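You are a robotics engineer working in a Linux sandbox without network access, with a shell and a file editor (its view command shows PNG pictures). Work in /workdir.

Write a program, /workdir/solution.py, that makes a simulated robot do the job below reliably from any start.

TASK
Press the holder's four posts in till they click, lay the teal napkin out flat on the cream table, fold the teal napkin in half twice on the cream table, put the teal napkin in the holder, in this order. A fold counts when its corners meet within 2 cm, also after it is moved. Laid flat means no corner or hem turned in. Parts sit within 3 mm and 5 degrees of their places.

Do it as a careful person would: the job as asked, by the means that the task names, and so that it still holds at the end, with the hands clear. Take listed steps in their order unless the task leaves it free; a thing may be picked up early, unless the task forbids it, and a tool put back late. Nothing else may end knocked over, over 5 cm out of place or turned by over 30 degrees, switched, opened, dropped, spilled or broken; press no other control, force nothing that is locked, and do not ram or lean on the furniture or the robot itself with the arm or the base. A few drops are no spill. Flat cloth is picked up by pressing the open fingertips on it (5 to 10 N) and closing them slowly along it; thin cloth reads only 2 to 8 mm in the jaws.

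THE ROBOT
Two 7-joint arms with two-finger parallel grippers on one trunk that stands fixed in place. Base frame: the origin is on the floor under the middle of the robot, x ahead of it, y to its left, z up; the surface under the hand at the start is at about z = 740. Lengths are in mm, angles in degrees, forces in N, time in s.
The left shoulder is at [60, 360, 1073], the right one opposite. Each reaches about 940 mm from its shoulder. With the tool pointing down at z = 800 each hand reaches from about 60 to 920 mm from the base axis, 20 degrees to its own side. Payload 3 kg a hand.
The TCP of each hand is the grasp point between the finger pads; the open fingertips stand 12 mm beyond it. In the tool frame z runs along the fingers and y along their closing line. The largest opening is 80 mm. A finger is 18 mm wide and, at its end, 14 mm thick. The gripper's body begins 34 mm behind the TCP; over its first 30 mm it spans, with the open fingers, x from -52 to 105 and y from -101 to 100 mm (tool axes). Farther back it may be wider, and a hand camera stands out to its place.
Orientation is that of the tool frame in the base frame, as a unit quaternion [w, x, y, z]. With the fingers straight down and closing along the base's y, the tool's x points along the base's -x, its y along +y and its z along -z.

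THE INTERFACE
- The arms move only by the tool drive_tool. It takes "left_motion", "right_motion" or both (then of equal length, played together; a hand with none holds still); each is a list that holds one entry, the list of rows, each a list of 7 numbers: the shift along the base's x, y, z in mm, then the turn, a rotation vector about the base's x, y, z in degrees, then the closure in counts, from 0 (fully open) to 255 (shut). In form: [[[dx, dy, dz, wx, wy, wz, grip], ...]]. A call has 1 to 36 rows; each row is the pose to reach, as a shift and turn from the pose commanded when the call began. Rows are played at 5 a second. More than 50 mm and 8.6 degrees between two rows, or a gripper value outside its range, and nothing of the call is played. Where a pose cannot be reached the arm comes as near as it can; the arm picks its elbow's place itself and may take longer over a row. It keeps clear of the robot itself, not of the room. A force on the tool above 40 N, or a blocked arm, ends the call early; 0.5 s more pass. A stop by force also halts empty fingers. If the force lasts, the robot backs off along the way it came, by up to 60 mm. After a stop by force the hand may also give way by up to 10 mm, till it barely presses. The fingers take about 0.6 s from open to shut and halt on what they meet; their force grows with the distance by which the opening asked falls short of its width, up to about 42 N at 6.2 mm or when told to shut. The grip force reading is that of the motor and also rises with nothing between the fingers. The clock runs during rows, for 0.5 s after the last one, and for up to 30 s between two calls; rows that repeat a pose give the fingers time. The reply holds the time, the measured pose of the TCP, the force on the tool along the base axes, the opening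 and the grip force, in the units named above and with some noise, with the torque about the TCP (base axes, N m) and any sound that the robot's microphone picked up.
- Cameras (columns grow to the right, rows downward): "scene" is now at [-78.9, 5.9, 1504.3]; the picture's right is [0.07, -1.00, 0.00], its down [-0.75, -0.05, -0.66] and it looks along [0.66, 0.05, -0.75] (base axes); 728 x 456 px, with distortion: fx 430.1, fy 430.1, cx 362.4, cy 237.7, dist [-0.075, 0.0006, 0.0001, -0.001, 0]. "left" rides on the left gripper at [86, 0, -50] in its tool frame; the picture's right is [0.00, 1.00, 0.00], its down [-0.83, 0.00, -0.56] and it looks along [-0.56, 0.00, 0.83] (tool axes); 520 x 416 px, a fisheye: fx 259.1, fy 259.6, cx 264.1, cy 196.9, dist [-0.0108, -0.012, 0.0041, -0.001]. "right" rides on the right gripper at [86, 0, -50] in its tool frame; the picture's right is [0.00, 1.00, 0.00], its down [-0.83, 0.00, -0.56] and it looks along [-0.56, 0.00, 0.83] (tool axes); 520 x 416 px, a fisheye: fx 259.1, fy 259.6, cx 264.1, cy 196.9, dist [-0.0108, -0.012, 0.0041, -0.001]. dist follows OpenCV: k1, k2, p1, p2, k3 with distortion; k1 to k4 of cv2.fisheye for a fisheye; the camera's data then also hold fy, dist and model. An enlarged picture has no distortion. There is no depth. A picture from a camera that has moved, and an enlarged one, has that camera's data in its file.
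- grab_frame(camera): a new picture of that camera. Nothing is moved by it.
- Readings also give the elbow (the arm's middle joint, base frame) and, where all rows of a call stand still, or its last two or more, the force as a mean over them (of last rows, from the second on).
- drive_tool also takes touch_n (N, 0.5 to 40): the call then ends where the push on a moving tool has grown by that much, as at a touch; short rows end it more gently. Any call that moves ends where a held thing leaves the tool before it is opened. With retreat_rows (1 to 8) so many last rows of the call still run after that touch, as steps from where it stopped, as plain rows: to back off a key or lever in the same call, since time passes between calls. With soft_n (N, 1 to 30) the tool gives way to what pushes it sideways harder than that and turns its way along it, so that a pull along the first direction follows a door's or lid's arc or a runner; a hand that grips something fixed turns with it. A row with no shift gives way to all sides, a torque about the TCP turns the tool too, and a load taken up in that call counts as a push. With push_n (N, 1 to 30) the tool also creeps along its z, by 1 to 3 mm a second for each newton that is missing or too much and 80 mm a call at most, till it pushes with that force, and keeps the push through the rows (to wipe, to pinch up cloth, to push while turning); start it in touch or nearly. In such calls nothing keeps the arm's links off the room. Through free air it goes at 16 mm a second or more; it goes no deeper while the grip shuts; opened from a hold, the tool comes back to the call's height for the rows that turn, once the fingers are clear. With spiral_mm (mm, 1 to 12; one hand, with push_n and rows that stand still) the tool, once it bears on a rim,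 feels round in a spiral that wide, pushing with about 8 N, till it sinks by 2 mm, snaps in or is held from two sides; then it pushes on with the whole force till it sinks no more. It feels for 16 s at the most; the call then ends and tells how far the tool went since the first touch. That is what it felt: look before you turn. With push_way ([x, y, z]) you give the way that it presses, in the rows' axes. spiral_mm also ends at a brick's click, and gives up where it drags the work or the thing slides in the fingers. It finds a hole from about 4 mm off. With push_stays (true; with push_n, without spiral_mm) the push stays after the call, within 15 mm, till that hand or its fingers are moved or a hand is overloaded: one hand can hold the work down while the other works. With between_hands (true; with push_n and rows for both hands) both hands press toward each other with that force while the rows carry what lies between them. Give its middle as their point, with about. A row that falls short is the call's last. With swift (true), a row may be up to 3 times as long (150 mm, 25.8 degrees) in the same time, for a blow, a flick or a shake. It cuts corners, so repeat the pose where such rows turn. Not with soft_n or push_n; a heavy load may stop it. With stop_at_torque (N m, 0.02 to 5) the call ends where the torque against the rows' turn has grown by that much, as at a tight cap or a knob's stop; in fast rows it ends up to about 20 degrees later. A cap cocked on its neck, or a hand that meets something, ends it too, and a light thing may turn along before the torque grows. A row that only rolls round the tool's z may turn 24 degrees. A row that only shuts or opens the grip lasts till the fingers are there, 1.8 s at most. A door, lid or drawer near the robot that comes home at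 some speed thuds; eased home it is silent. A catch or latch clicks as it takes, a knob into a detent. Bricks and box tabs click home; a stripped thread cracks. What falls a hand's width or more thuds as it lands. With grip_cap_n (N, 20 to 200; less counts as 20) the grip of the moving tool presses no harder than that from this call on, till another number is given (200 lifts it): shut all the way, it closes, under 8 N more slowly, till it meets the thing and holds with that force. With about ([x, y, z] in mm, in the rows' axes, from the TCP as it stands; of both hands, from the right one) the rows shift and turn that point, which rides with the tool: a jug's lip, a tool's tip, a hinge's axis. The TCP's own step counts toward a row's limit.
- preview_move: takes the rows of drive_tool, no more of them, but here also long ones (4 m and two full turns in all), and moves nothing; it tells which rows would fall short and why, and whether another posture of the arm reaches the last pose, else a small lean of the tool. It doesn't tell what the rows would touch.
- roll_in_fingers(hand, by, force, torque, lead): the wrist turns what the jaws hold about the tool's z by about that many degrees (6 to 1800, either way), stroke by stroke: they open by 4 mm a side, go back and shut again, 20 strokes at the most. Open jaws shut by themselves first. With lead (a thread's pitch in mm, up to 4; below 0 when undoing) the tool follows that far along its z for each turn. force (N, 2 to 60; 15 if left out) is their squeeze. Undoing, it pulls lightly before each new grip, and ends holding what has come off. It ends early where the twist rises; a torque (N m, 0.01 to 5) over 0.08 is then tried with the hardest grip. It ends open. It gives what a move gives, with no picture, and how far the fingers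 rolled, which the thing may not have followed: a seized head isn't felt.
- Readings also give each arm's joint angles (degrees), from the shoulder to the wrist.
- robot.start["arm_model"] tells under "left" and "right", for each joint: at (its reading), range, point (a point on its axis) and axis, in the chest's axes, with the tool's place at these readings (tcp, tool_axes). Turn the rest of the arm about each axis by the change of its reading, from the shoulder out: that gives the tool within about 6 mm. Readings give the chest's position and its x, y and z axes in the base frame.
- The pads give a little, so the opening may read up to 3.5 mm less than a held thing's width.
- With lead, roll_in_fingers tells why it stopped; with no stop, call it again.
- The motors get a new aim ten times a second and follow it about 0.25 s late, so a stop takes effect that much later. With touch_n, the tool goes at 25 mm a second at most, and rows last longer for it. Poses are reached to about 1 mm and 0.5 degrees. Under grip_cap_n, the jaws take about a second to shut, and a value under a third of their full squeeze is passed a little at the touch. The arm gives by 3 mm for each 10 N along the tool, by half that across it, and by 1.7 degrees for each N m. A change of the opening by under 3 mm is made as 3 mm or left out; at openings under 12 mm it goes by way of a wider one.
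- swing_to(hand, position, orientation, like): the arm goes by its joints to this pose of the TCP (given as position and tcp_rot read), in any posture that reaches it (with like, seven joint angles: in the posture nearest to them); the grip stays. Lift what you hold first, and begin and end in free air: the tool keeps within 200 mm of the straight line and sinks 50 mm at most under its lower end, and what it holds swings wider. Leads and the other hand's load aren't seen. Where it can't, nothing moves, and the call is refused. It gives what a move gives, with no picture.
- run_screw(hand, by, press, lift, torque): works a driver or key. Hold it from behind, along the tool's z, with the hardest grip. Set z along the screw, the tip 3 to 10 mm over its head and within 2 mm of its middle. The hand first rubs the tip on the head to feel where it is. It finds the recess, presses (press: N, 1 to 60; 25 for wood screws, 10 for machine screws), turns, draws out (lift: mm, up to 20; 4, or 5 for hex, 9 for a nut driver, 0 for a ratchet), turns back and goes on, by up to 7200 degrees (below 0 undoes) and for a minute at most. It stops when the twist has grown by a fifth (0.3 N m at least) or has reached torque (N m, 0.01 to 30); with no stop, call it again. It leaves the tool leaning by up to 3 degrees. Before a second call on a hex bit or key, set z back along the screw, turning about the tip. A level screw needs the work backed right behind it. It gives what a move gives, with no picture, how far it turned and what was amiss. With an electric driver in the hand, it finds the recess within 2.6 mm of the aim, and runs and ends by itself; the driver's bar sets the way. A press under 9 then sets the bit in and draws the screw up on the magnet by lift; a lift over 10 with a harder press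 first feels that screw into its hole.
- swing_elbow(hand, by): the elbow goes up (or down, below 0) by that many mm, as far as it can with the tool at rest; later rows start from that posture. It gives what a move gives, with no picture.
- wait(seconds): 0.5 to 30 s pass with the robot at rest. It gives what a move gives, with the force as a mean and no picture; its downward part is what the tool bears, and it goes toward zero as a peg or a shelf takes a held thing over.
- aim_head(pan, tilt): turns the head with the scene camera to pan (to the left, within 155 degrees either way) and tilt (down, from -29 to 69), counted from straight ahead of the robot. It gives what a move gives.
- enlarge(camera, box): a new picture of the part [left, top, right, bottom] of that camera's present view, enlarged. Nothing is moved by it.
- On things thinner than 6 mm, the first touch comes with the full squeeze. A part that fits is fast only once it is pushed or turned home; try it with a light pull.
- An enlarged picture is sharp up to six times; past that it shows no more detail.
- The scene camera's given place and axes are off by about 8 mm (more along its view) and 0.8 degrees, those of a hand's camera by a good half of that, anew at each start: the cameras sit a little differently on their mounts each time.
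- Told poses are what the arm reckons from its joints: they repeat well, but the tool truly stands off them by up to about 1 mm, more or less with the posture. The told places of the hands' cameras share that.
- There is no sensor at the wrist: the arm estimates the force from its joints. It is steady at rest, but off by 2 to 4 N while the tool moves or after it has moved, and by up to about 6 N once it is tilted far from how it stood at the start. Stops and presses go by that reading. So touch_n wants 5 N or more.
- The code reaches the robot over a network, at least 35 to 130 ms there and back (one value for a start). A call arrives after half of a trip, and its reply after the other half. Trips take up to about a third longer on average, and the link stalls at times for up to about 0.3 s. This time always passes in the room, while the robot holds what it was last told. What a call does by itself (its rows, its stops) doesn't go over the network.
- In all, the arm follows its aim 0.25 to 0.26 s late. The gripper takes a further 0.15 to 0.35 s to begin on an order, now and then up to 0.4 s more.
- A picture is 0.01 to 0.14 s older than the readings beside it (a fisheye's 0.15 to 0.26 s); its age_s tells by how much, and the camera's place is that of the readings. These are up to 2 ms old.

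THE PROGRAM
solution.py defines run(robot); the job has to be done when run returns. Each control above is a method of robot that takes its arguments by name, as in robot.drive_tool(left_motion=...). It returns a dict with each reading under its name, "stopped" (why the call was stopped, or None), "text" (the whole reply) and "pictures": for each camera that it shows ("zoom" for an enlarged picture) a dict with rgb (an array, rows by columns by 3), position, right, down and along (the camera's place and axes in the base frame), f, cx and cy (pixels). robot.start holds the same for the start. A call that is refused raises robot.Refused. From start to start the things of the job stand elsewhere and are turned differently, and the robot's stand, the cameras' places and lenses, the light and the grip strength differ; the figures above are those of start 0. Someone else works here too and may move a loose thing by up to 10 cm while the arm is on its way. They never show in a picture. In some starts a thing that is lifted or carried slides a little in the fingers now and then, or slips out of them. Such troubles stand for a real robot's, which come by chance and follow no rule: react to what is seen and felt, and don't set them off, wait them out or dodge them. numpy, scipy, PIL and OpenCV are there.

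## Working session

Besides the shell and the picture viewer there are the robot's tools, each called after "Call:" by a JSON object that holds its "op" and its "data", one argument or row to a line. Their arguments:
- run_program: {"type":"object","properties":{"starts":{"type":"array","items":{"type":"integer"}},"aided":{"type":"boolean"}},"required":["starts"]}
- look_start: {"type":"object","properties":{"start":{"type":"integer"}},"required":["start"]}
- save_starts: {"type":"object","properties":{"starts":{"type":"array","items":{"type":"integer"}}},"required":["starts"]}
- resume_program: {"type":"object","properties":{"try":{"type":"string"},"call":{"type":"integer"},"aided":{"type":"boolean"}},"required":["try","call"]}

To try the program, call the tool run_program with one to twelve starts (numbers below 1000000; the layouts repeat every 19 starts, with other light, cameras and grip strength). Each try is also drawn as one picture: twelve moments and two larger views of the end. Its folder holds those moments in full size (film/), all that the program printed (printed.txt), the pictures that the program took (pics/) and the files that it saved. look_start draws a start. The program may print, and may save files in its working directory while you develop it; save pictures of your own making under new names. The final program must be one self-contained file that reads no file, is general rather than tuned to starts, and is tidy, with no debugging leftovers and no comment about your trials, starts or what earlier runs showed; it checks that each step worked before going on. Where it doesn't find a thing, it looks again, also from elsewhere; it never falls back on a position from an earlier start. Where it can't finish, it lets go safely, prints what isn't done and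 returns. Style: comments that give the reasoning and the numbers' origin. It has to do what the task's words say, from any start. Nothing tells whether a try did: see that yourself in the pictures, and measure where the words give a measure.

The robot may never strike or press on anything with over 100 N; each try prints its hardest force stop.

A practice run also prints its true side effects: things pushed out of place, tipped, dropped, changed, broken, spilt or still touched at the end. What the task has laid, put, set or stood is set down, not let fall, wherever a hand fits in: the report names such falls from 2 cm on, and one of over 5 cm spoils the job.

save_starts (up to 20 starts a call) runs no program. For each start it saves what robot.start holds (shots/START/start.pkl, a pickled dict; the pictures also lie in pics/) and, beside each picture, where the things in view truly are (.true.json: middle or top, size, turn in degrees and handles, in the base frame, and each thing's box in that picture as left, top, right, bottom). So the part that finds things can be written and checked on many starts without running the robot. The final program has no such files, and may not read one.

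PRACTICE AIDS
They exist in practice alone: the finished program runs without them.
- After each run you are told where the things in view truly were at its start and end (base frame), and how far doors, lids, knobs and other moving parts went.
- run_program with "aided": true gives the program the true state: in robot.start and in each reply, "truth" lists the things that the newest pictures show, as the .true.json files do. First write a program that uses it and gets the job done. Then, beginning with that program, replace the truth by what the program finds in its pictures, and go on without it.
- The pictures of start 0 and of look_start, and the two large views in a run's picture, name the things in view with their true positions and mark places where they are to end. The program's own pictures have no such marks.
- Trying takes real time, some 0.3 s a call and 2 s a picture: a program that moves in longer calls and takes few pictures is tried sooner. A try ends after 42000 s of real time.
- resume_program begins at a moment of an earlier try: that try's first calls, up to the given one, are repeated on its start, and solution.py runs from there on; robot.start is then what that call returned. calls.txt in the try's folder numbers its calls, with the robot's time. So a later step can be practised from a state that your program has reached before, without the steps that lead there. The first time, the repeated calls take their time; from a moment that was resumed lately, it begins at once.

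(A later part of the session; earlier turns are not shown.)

Call:
{"op": "run_program", "data": {
  "starts": [39,53,57,59,60,61,63,64,66,67,69,71],
  "aided": true
}}

```text
start 39: the program ran to its end; ended at 1301 s after 840 calls; force stops 8, the hardest at 59 N; side effects: nh post is still touched; picture: runs/121_start39/film.png
truly, at the start (base frame, mm): napkin holder middle [653.0, -169.0, 749.0], turned 136.0 degrees; beech post middle [432.0, 415.0, 778.0], turned -102.0 degrees; beech post middle [480.0, 405.0, 778.0], turned -102.0 degrees; beech post middle [529.0, 394.0, 778.0], turned -102.0 degrees; beech post middle [578.0, 384.0, 778.0], turned -102.0 degrees; teal napkin middle [606.0, 168.0, 763.0], its own corners [[535.0, 127.0, 744.0], [669.0, 75.0, 741.0], [593.0, 183.0, 806.0], [507.0, 269.0, 741.0]], 19% lying open; cream table top [670.0, 20.0, 740.0], turned -90.0 degrees; holder top [653.0, -169.0, 758.0], turned 136.0 degrees; drilled block middle [505.0, 399.0, 749.0], turned -102.0 degrees
truly, at the end (base frame, mm): napkin holder middle [577.0, -365.0, 749.0], turned 180.0 degrees; beech post middle [577.0, -487.0, 779.0], turned -107.0 degrees; beech post middle [577.0, -244.0, 779.0], turned -88.0 degrees; beech post middle [699.0, -365.0, 779.0], turned -177.0 degrees; beech post middle [455.0, -365.0, 779.0], turned -88.0 degrees; teal napkin middle [573.0, -360.0, 762.0], its own corners [[503.0, -256.0, 760.0], [470.0, -293.0, 759.0], [472.0, -278.0, 763.0], [492.0, -269.0, 759.0]], 27% lying open; cream table top [670.0, 20.0, 740.0], turned -90.0 degrees; holder top [577.0, -365.0, 758.0], turned 180.0 degrees; drink can middle [598.0, -620.0, 968.0], turned -120.0 degrees
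truly, parts that move: drink can ring pull turns from 0 (shut) to 100 (open) degrees: -0 at the start, -0 to -0 on the way, -0 at the end

start 53: the program ran to its end; ended at 1301 s after 784 calls; force stops 0; side effects: nh napkin is still touched; picture: runs/121_start53/film.png
truly, at the start (base frame, mm): napkin holder middle [468.0, -175.0, 749.0], turned -46.0 degrees; beech post middle [492.0, 334.0, 778.0], turned -92.0 degrees; beech post middle [542.0, 333.0, 778.0], turned -92.0 degrees; beech post middle [592.0, 331.0, 778.0], turned -92.0 degrees; beech post middle [641.0, 330.0, 778.0], turned -92.0 degrees; teal napkin middle [533.0, 186.0, 760.0], its own corners [[474.0, 135.0, 746.0], [595.0, 81.0, 748.0], [514.0, 290.0, 769.0], [414.0, 277.0, 741.0]], 23% lying open; cream table top [570.0, 20.0, 740.0], turned -90.0 degrees; holder top [468.0, -175.0, 758.0], turned -46.0 degrees; drilled block middle [567.0, 332.0, 749.0], turned -92.0 degrees
truly, at the end (base frame, mm): napkin holder middle [744.0, -331.0, 749.0], turned -94.0 degrees; beech post middle [752.0, -209.0, 779.0], turned 166.0 degrees; beech post middle [866.0, -339.0, 779.0], turned 179.0 degrees; teal napkin middle [623.0, 70.0, 742.0], its own corners [[449.0, -126.0, 741.0], [791.0, -65.0, 741.0], [800.0, 230.0, 740.0], [429.0, 240.0, 742.0]], 93% lying open; cream table top [570.0, 20.0, 740.0], turned -90.0 degrees; drilled block middle [566.0, 331.0, 749.0], turned -91.0 degrees
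truly, parts that move: drink can ring pull turns from 0 (shut) to 100 (open) degrees: -0 at the start, -0 to -0 on the way, -0 at the end

start 57: the program ran to its end; ended at 990 s after 680 calls; force stops 1, the hardest at 43 N; side effects: none; picture: runs/121_start57/film.png
truly, at the start (base frame, mm): napkin holder middle [604.0, -82.0, 749.0], turned -96.0 degrees; beech post middle [518.0, 466.0, 778.0], turned -97.0 degrees; beech post middle [567.0, 459.0, 778.0], turned -97.0 degrees; beech post middle [617.0, 453.0, 778.0], turned -97.0 degrees; beech post middle [667.0, 446.0, 778.0], turned -97.0 degrees; teal napkin middle [692.0, 213.0, 761.0], its own corners [[634.0, 244.0, 756.0], [653.0, 94.0, 747.0], [706.0, 264.0, 787.0], [718.0, 359.0, 741.0]], 20% lying open; cream table top [720.0, 70.0, 740.0], turned -90.0 degrees; holder top [604.0, -82.0, 758.0], turned -96.0 degrees; drilled block middle [592.0, 456.0, 749.0], turned -97.0 degrees
truly, at the end (base frame, mm): napkin holder middle [603.0, -83.0, 749.0], turned -96.0 degrees; beech post middle [591.0, -205.0, 779.0], turned -141.0 degrees; beech post middle [725.0, -96.0, 779.0], turned -129.0 degrees; beech post middle [482.0, -71.0, 779.0], turned -144.0 degrees; beech post middle [616.0, 38.0, 779.0], turned -121.0 degrees; teal napkin middle [619.0, -83.0, 762.0], its own corners [[552.0, 14.0, 761.0], [527.0, -20.0, 761.0], [533.0, 21.0, 759.0], [534.0, 21.0, 759.0]], 27% lying open; cream table top [720.0, 70.0, 740.0], turned -90.0 degrees; holder top [603.0, -83.0, 758.0], turned -96.0 degrees; drink can ring pull middle [653.0, -573.0, 1024.0], turned to -0.0 degrees (shut 0.0, open 100.0); drink can middle [648.0, -570.0, 968.0], turned -120.0 degrees
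truly, parts that move: drink can ring pull turns from 0 (shut) to 100 (open) degrees: -0 at the start, -0 to -0 on the way, -0 at the end

start 59: the program ran to its end; ended at 1302 s after 724 calls; force stops 0; side effects: nh napkin is still touched; picture: runs/121_start59/film.png
truly, at the start (base frame, mm): napkin holder middle [452.0, -186.0, 749.0], turned 17.0 degrees; beech post middle [478.0, 430.0, 778.0], turned -78.0 degrees; beech post middle [527.0, 440.0, 778.0], turned -78.0 degrees; beech post middle [576.0, 450.0, 778.0], turned -78.0 degrees; beech post middle [625.0, 460.0, 778.0], turned -78.0 degrees; teal napkin middle [497.0, 251.0, 762.0], its own corners [[417.0, 235.0, 749.0], [541.0, 154.0, 741.0], [486.0, 258.0, 794.0], [415.0, 355.0, 741.0]], 19% lying open; cream table top [570.0, 70.0, 740.0], turned -90.0 degrees; holder top [452.0, -186.0, 758.0], turned 17.0 degrees; drilled block middle [551.0, 445.0, 749.0], turned -78.0 degrees
truly, at the end (base frame, mm): napkin holder middle [744.0, -284.0, 749.0], turned -3.0 degrees; beech post middle [736.0, -406.0, 779.0], turned -167.0 degrees; beech post middle [751.0, -162.0, 779.0], turned -162.0 degrees; beech post middle [622.0, -276.0, 779.0], turned -169.0 degrees; beech post middle [865.0, -291.0, 779.0], turned -144.0 degrees; teal napkin middle [619.0, 135.0, 1024.0], its own corners [[714.0, 147.0, 863.0], [631.0, 169.0, 1203.0], [523.0, 216.0, 1084.0], [624.0, 166.0, 823.0]], 11% lying open; cream table top [570.0, 70.0, 740.0], turned -90.0 degrees; holder top [744.0, -284.0, 758.0], turned -3.0 degrees; drink can ring pull middle [503.0, -573.0, 1024.0], turned to -0.0 degrees (shut 0.0, open 100.0); drink can middle [498.0, -570.0, 968.0], turned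 -120.0 degrees
truly, parts that move: drink can ring pull turns from 0 (shut) to 100 (open) degrees: -0 at the start, -0 to -0 on the way, -0 at the end

start 60: the program ran to its end; ended at 1301 s after 726 calls; force stops 1, the hardest at 53 N; side effects: nh napkin is still touched; picture: runs/121_start60/film.png
truly, at the start (base frame, mm): napkin holder middle [489.0, -147.0, 749.0], turned 110.0 degrees; beech post middle [389.0, 413.0, 778.0], turned -105.0 degrees; beech post middle [437.0, 400.0, 778.0], turned -105.0 degrees; beech post middle [486.0, 388.0, 778.0], turned -105.0 degrees; beech post middle [534.0, 375.0, 778.0], turned -105.0 degrees; teal napkin middle [570.0, 210.0, 763.0], its own corners [[502.0, 184.0, 741.0], [620.0, 111.0, 742.0], [523.0, 213.0, 777.0], [482.0, 322.0, 741.0]], 18% lying open; cream table top [620.0, 70.0, 740.0], turned -90.0 degrees; holder top [489.0, -147.0, 758.0], turned 110.0 degrees; drilled block middle [462.0, 394.0, 749.0], turned -105.0 degrees
truly, at the end (base frame, mm): napkin holder middle [740.0, -284.0, 749.0], turned 85.0 degrees; beech post middle [730.0, -406.0, 779.0], turned -170.0 degrees; beech post middle [751.0, -163.0, 779.0], turned -160.0 degrees; beech post middle [619.0, -274.0, 779.0], turned -174.0 degrees; beech post middle [862.0, -294.0, 779.0], turned -155.0 degrees; teal napkin middle [577.0, 129.0, 954.0], its own corners [[605.0, -20.0, 1095.0], [607.0, 269.0, 1095.0], [626.0, 295.0, 777.0], [579.0, -51.0, 781.0]], 13% lying open; cream table top [620.0, 70.0, 740.0], turned -90.0 degrees; holder top [740.0, -284.0, 758.0], turned 85.0 degrees; drilled block middle [461.0, 395.0, 749.0], turned -104.0 degrees
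truly, parts that move: drink can ring pull turns from 0 (shut) to 100 (open) degrees: -0 at the start, -0 to -0 on the way, -0 at the end

start 61: the program ran to its end; ended at 1301 s after 736 calls; force stops 1, the hardest at 62 N; side effects: nh napkin is still touched; picture: runs/121_start61/film.png
truly, at the start (base frame, mm): napkin holder middle [570.0, -197.0, 749.0], turned -166.0 degrees; beech post middle [466.0, 343.0, 778.0], turned -87.0 degrees; beech post middle [516.0, 346.0, 778.0], turned -87.0 degrees; beech post middle [566.0, 348.0, 778.0], turned -87.0 degrees; beech post middle [616.0, 350.0, 778.0], turned -87.0 degrees; teal napkin middle [587.0, 186.0, 760.0], its own corners [[524.0, 158.0, 748.0], [614.0, 77.0, 743.0], [570.0, 203.0, 796.0], [543.0, 314.0, 743.0]], 19% lying open; cream table top [670.0, 20.0, 740.0], turned -90.0 degrees; holder top [570.0, -197.0, 758.0], turned -166.0 degrees; drilled block middle [541.0, 347.0, 749.0], turned -87.0 degrees
truly, at the end (base frame, mm): napkin holder middle [747.0, -350.0, 749.0], turned 173.0 degrees; beech post middle [868.0, -365.0, 779.0], turned -152.0 degrees; beech post middle [732.0, -471.0, 779.0], turned -165.0 degrees; beech post middle [762.0, -229.0, 779.0], turned -153.0 degrees; beech post middle [626.0, -335.0, 779.0], turned -167.0 degrees; teal napkin middle [599.0, 68.0, 742.0], its own corners [[764.0, -126.0, 741.0], [775.0, 226.0, 762.0], [419.0, 261.0, 750.0], [407.0, -106.0, 741.0]], 97% lying open; cream table top [670.0, 20.0, 740.0], turned -90.0 degrees; holder top [747.0, -350.0, 758.0], turned 173.0 degrees; drilled block middle [540.0, 348.0, 749.0], turned -88.0 degrees
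truly, parts that move: drink can ring pull turns from 0 (shut) to 100 (open) degrees: -0 at the start, -0 to -0 on the way, -0 at the end

start 63: the program ran to its end; ended at 1301 s after 760 calls; force stops 3, the hardest at 53 N; side effects: nh napkin is still touched; picture: runs/121_start63/film.png
truly, at the start (base frame, mm): napkin holder middle [557.0, -117.0, 749.0], turned -16.0 degrees; beech post middle [490.0, 439.0, 778.0], turned -82.0 degrees; beech post middle [540.0, 446.0, 778.0], turned -82.0 degrees; beech post middle [589.0, 453.0, 778.0], turned -82.0 degrees; beech post middle [639.0, 460.0, 778.0], turned -82.0 degrees; teal napkin middle [541.0, 257.0, 763.0], its own corners [[476.0, 239.0, 741.0], [591.0, 160.0, 742.0], [516.0, 258.0, 796.0], [446.0, 345.0, 741.0]], 18% lying open; cream table top [670.0, 70.0, 740.0], turned -90.0 degrees; holder top [557.0, -117.0, 758.0], turned -16.0 degrees; drilled block middle [565.0, 449.0, 749.0], turned -82.0 degrees
truly, at the end (base frame, mm): napkin holder middle [752.0, -274.0, 749.0], turned 4.0 degrees; beech post middle [630.0, -283.0, 779.0], turned -119.0 degrees; beech post middle [743.0, -152.0, 779.0], turned -97.0 degrees; beech post middle [761.0, -395.0, 779.0], turned -112.0 degrees; teal napkin middle [504.0, 145.0, 750.0], its own corners [[620.0, 193.0, 743.0], [454.0, 36.0, 741.0], [405.0, 13.0, 755.0], [432.0, 276.0, 741.0]], 37% lying open; cream table top [670.0, 70.0, 740.0], turned -90.0 degrees; holder top [752.0, -274.0, 758.0], turned 4.0 degrees; drilled block middle [565.0, 449.0, 749.0], turned -82.0 degrees
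truly, parts that move: drink can ring pull turns from 0 (shut) to 100 (open) degrees: -0 at the start, -0 to -0 on the way, -0 at the end

start 64: the program ran to its end; ended at 1306 s after 778 calls; force stops 4, the hardest at 49 N; side effects: nh napkin is still touched; picture: runs/121_start64/film.png
truly, at the start (base frame, mm): napkin holder middle [490.0, -12.0, 749.0], turned 87.0 degrees; beech post middle [468.0, 519.0, 778.0], turned -102.0 degrees; beech post middle [517.0, 509.0, 778.0], turned -102.0 degrees; beech post middle [566.0, 498.0, 778.0], turned -102.0 degrees; beech post middle [614.0, 488.0, 778.0], turned -102.0 degrees; teal napkin middle [484.0, 291.0, 764.0], its own corners [[411.0, 277.0, 741.0], [541.0, 198.0, 746.0], [450.0, 296.0, 812.0], [418.0, 423.0, 741.0]], 18% lying open; cream table top [570.0, 120.0, 740.0], turned -90.0 degrees; holder top [490.0, -12.0, 758.0], turned 87.0 degrees; drilled block middle [541.0, 504.0, 749.0], turned -102.0 degrees
truly, at the end (base frame, mm): napkin holder middle [758.0, -238.0, 749.0], turned 94.0 degrees; beech post middle [750.0, -117.0, 779.0], turned -123.0 degrees; teal napkin middle [332.0, 173.0, 733.0], its own corners [[233.0, -7.0, 665.0], [234.0, 331.0, 695.0], [521.0, 346.0, 741.0], [494.0, -17.0, 745.0]], 77% lying open; cream table top [570.0, 120.0, 740.0], turned -90.0 degrees; holder top [758.0, -238.0, 758.0], turned 94.0 degrees; drilled block middle [541.0, 504.0, 749.0], turned -102.0 degrees
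truly, parts that move: drink can ring pull turns from 0 (shut) to 100 (open) degrees: -0 at the start, -0 to -0 on the way, -0 at the end

start 66: the program ran to its end; ended at 1301 s after 800 calls; force stops 0; side effects: none; picture: runs/121_start66/film.png
truly, at the start (base frame, mm): napkin holder middle [627.0, -217.0, 749.0], turned -7.0 degrees; beech post middle [588.0, 363.0, 778.0], turned -69.0 degrees; beech post middle [635.0, 381.0, 778.0], turned -69.0 degrees; beech post middle [681.0, 400.0, 778.0], turned -69.0 degrees; beech post middle [728.0, 418.0, 778.0], turned -69.0 degrees; teal napkin middle [585.0, 126.0, 763.0], its own corners [[520.0, 112.0, 741.0], [644.0, 35.0, 742.0], [511.0, 169.0, 769.0], [507.0, 239.0, 741.0]], 17% lying open; cream table top [670.0, 20.0, 740.0], turned -90.0 degrees; holder top [627.0, -217.0, 758.0], turned -7.0 degrees; drilled block middle [658.0, 390.0, 749.0], turned -69.0 degrees
truly, at the end (base frame, mm): napkin holder middle [760.0, -336.0, 749.0], turned 4.0 degrees; beech post middle [769.0, -457.0, 779.0], turned -129.0 degrees; beech post middle [882.0, -327.0, 779.0], turned -116.0 degrees; beech post middle [639.0, -344.0, 779.0], turned -114.0 degrees; beech post middle [752.0, -214.0, 779.0], turned 120.0 degrees; teal napkin middle [598.0, 39.0, 745.0], its own corners [[463.0, 42.0, 741.0], [474.0, 49.0, 741.0], [500.0, 76.0, 745.0], [486.0, 63.0, 746.0]], 27% lying open; cream table top [670.0, 20.0, 740.0], turned -90.0 degrees; holder top [760.0, -336.0, 758.0], turned 4.0 degrees; drilled block middle [658.0, 391.0, 749.0], turned -69.0 degrees
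truly, parts that move: drink can ring pull turns from 0 (shut) to 100 (open) degrees: -0 at the start, -0 to -0 on the way, -0 at the end

start 67: the program ran to its end; ended at 1303 s after 752 calls; force stops 0; side effects: nh napkin is still touched; picture: runs/121_start67/film.png
truly, at the start (base frame, mm): napkin holder middle [660.0, -147.0, 749.0], turned -4.0 degrees; beech post middle [491.0, 336.0, 778.0], turned -82.0 degrees; beech post middle [540.0, 343.0, 778.0], turned -82.0 degrees; beech post middle [590.0, 350.0, 778.0], turned -82.0 degrees; beech post middle [639.0, 357.0, 778.0], turned -82.0 degrees; teal napkin middle [614.0, 204.0, 764.0], its own corners [[531.0, 192.0, 741.0], [639.0, 83.0, 742.0], [626.0, 292.0, 747.0], [586.0, 328.0, 741.0]], 18% lying open; cream table top [670.0, 20.0, 740.0], turned -90.0 degrees; holder top [660.0, -147.0, 758.0], turned -4.0 degrees; drilled block middle [565.0, 346.0, 749.0], turned -82.0 degrees
truly, at the end (base frame, mm): napkin holder middle [751.0, -323.0, 749.0], turned 4.0 degrees; beech post middle [760.0, -444.0, 779.0], turned -124.0 degrees; beech post middle [873.0, -314.0, 779.0], turned -108.0 degrees; beech post middle [629.0, -332.0, 779.0], turned -127.0 degrees; beech post middle [742.0, -201.0, 779.0], turned -114.0 degrees; teal napkin middle [589.0, 47.0, 744.0], its own corners [[474.0, 72.0, 745.0], [477.0, 76.0, 741.0], [462.0, 80.0, 741.0], [471.0, 52.0, 745.0]], 25% lying open; cream table top [670.0, 20.0, 740.0], turned -90.0 degrees; holder top [751.0, -323.0, 758.0], turned 4.0 degrees; drilled block middle [564.0, 348.0, 749.0], turned -83.0 degrees
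truly, parts that move: drink can ring pull turns from 0 (shut) to 100 (open) degrees: -0 at the start, -0 to -0 on the way, -0 at the end

start 69: the program ran to its end; ended at 1304 s after 775 calls; force stops 1, the hardest at 41 N; side effects: none; picture: runs/121_start69/film.png
truly, at the start (base frame, mm): napkin holder middle [530.0, -87.0, 749.0], turned 88.0 degrees; beech post middle [510.0, 451.0, 778.0], turned -116.0 degrees; beech post middle [555.0, 429.0, 778.0], turned -116.0 degrees; beech post middle [600.0, 407.0, 778.0], turned -116.0 degrees; beech post middle [645.0, 385.0, 778.0], turned -116.0 degrees; teal napkin middle [564.0, 233.0, 761.0], its own corners [[481.0, 232.0, 764.0], [567.0, 114.0, 742.0], [587.0, 325.0, 754.0], [542.0, 364.0, 741.0]], 21% lying open; cream table top [620.0, 70.0, 740.0], turned -90.0 degrees; holder top [530.0, -87.0, 758.0], turned 88.0 degrees; drilled block middle [578.0, 418.0, 749.0], turned -116.0 degrees
truly, at the end (base frame, mm): napkin holder middle [758.0, -282.0, 749.0], turned 93.0 degrees; beech post middle [637.0, -289.0, 779.0], turned -125.0 degrees; beech post middle [751.0, -160.0, 779.0], turned -120.0 degrees; beech post middle [766.0, -403.0, 779.0], turned -135.0 degrees; beech post middle [880.0, -274.0, 779.0], turned -122.0 degrees; teal napkin middle [643.0, 111.0, 743.0], its own corners [[712.0, 247.0, 750.0], [454.0, 79.0, 742.0], [450.0, 79.0, 741.0], [736.0, 285.0, 741.0]], 47% lying open; cream table top [620.0, 70.0, 740.0], turned -90.0 degrees; holder top [758.0, -282.0, 758.0], turned 93.0 degrees; drilled block middle [580.0, 421.0, 749.0], turned -114.0 degrees
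truly, parts that move: drink can ring pull turns from 0 (shut) to 100 (open) degrees: -0 at the start, -0 to -0 on the way, -0 at the end

start 71: the program ran to its end; ended at 1301 s after 736 calls; force stops 25, the hardest at 59 N; side effects: none; picture: runs/121_start71/film.png
truly, at the start (base frame, mm): napkin holder middle [519.0, -75.0, 749.0], turned 15.0 degrees; beech post middle [467.0, 458.0, 778.0], turned -89.0 degrees; beech post middle [517.0, 459.0, 778.0], turned -89.0 degrees; beech post middle [567.0, 461.0, 778.0], turned -89.0 degrees; beech post middle [617.0, 462.0, 778.0], turned -89.0 degrees; teal napkin middle [459.0, 200.0, 767.0], its own corners [[388.0, 167.0, 745.0], [512.0, 99.0, 741.0], [444.0, 160.0, 820.0], [405.0, 347.0, 741.0]], 17% lying open; cream table top [620.0, 70.0, 740.0], turned -90.0 degrees; holder top [519.0, -75.0, 758.0], turned 15.0 degrees; drilled block middle [542.0, 460.0, 749.0], turned -89.0 degrees
truly, at the end (base frame, mm): napkin holder middle [752.0, -295.0, 749.0], turned -6.0 degrees; beech post middle [765.0, -174.0, 779.0], turned -148.0 degrees; beech post middle [630.0, -282.0, 779.0], turned -165.0 degrees; beech post middle [873.0, -309.0, 779.0], turned -149.0 degrees; beech post middle [738.0, -417.0, 779.0], turned 53.0 degrees; teal napkin middle [649.0, 130.0, 743.0], its own corners [[451.0, 103.0, 743.0], [443.0, 104.0, 741.0], [765.0, 298.0, 745.0], [764.0, 277.0, 742.0]], 49% lying open; cream table top [620.0, 70.0, 740.0], turned -90.0 degrees; holder top [752.0, -295.0, 758.0], turned -6.0 degrees; drilled block middle [542.0, 459.0, 749.0], turned -89.0 degrees
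truly, parts that move: drink can ring pull turns from 0 (shut) to 100 (open) degrees: -0 at the start, -0 to -0 on the way, -0 at the end
```

```bash
cd /workdir && ls runs | tail -14 | tr '\n' ' ' && cat > /tmp/flow.py <<'E'
import sys,glob,re
for r in sorted(glob.glob(f'/workdir/runs/{sys.argv[1]}_*'),key=lambda r:int(r.split('start')[1])):
    out=[]
    for l in open(r+'/log.txt'):
        l=l.rstrip()
        if l.startswith('posts done'): out.append('P%d'%float(l.split()[-1]))
        elif l.startswith(' move'): out.append({'tip':'1','tips':'2','hem':'H'}[l.split()[1]]+('+' if l.split()[2]=='1' else ''))
        elif l.startswith(' scrape'): out.append('sc')
        elif l.startswith(' turn'): out.append('tu')
        elif l.startswith('  no glide'): out.append('NOGLIDE')
        elif l.startswith('  lost'): out.append('LOST')
        elif l.startswith('  no '): out.append(l.split()[1].upper()+'?')
        elif 'stop:' in l and ('above' in l or 'blocked' in l or 'over 40' in l): out.append('!')
        elif l.startswith('SEE'): t=l.split()[-1]
        elif l.startswith('FLAT'): out.append('FLAT'+t)
        elif l.startswith('  #fold_first'):
            import numpy as np
            C=np.array(eval(l[l.index('[['):])); D=np.linalg.norm(C[:,None]-C,axis=2)+999*np.eye(4); out.append('F1=%d'%D.min(1).max())
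        elif l.startswith('  #fold_second'): out.append('F2='+l.split()[2])
        elif l.startswith('  #loaded'): out.append('L='+l.split()[2])
        elif l.startswith('  #'): out.append(l.split()[0][1:]+'='+l.split()[2])
        elif l.startswith(' misfit'): out.append('(m%s)'%l.split()[1])
    print(r.split('start')[1],' '.join(out),'t',t)
E
python3 /tmp/flow.py 121; grep -h 'stop:' runs/121_*/log.txt | sed -e 's/{.*//' -e 's/row [0-9]*//' -e 's/[0-9.]* N/N/' | sort | uniq -c
```

```text
117_start11 118_start11 121_start39 121_start53 121_start57 121_start59 121_start60 121_start61 121_start63 121_start64 121_start66 121_start67 121_start69 121_start71 39 P368 1 2 H+ 2 H+ sc tu sc FLAT814 F1=9 (m17) F2=374 F2=376 F2=30 (m17) L=50 EDGE? L=50 t 1267
53 ! P638 1 2 2+ sc 2+ H FLAT1033 F1=42 (m37) H+ 2+ 2 H+ t 1261
57 P298 2+ 2 H+ FLAT594 F1=7 (m17) F2=41 (m16) L=43 L=43 EDGE? L=42 t 989
59 P268 1 2+ 2 2+ sc H tu sc H FLAT807 F1=8 (m9) F2=356 F2=32 (m26) 1 1 2+ 2 2+ LOST 1 t 1278
60 P229 1 2+ 2 tu sc H FLAT586 F1=5 (m8) F2=366 F2=364 F2=372 (m330) 2+ H FLAT961 F1=7 (m6) F2=366 F2=368 F2=344 (m281) 2 H+ t 1278
61 P212 1 2+ 2 2+ 2 1 2 2+ sc H sc H sc H sc 2 tu sc H sc tu t 1281
63 P240 1 2 2 2+ H tu sc FLAT680 F1=12 (m22) H+ H sc H+ sc FLAT1054 F1=10 (m20) 2+ 2+ 2 2 t 1288
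64 P196 2 2+ H STROKE? tu sc FLAT548 F1=9 (m9) F2=370 F2=370 F2=357 (m308) 1 2+ 2 2+ H STROKE? tu sc H+ sc H+ sc t 1275
66 P402 1 H+ H FLAT617 F1=4 (m16) F2=41 (m50) 1 2 2+ 2 H+ 2 H+ FLAT1139 F1=8 (m14) F2=41 (m27) 2+ t 1260
67 P258 1 2 2+ 2 tu sc H sc H+ sc H sc H tu sc FLAT1134 F1=9 (m15) F2=38 (m20) 1 t 1280
69 P236 1 2 2+ sc H sc H+ sc H sc H sc tu sc FLAT1036 F1=55 (m15) F2=367 F2=363 F2=352 (m318) H t 1297
71 P340 1 2 2+ 2 2+ 2 2+ 2 tu sc 2 H+ tu sc H FLAT1250 t 1250
      1       stop: stopped in  (left hand): the arm was blocked; the commanded pose is now the measured one 
      6       stop: stopped in  (left hand): the force on the tool changed by as much as was asked; the commanded pose now l 
     81       stop: stopped in  (left hand): the force on the tool changed by as much as was asked; the commanded pose now li 
      3       stop: stopped in  (left hand): the force on the tool passed its limit at N (the readings are from after the 
     32       stop: stopped in  (left hand): the force on the tool passed its limit at N (the readings are from after the  
     12       stop: stopped in  (left hand): the held thing left the tool; the commanded pose is now the measured one 
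     10       stop: stopped in  (right hand): the force on the tool changed by as much as was asked; the commanded pose now  
     37       stop: stopped in  (right hand): the force on the tool changed by as much as was asked; the commanded pose now l 
      1       stop: stopped in  (right hand): the force on the tool passed its limit at N (the readings are from after th 
      7       stop: stopped in  (right hand): the force on the tool passed its limit at N (the readings are from after the 
     11       stop: stopped in  (right hand): the held thing left the tool; the commanded pose is now the measured one 
```

```bash
cd /workdir; wc -l src/[a-h]_*.py; ls runs | tail -15
```

```text
   381 src/a_core.py
   298 src/b_vision.py
   315 src/c_room.py
   468 src/d_posts.py
   175 src/e_shape.py
   401 src/f_cloth.py
   515 src/g_napkin.py
    19 src/h_main.py
  2572 total
116_start11
117_start11
118_start11
121_start39
121_start53
121_start57
121_start59
121_start60
121_start61
121_start63
121_start64
121_start66
121_start67
121_start69
121_start71
```

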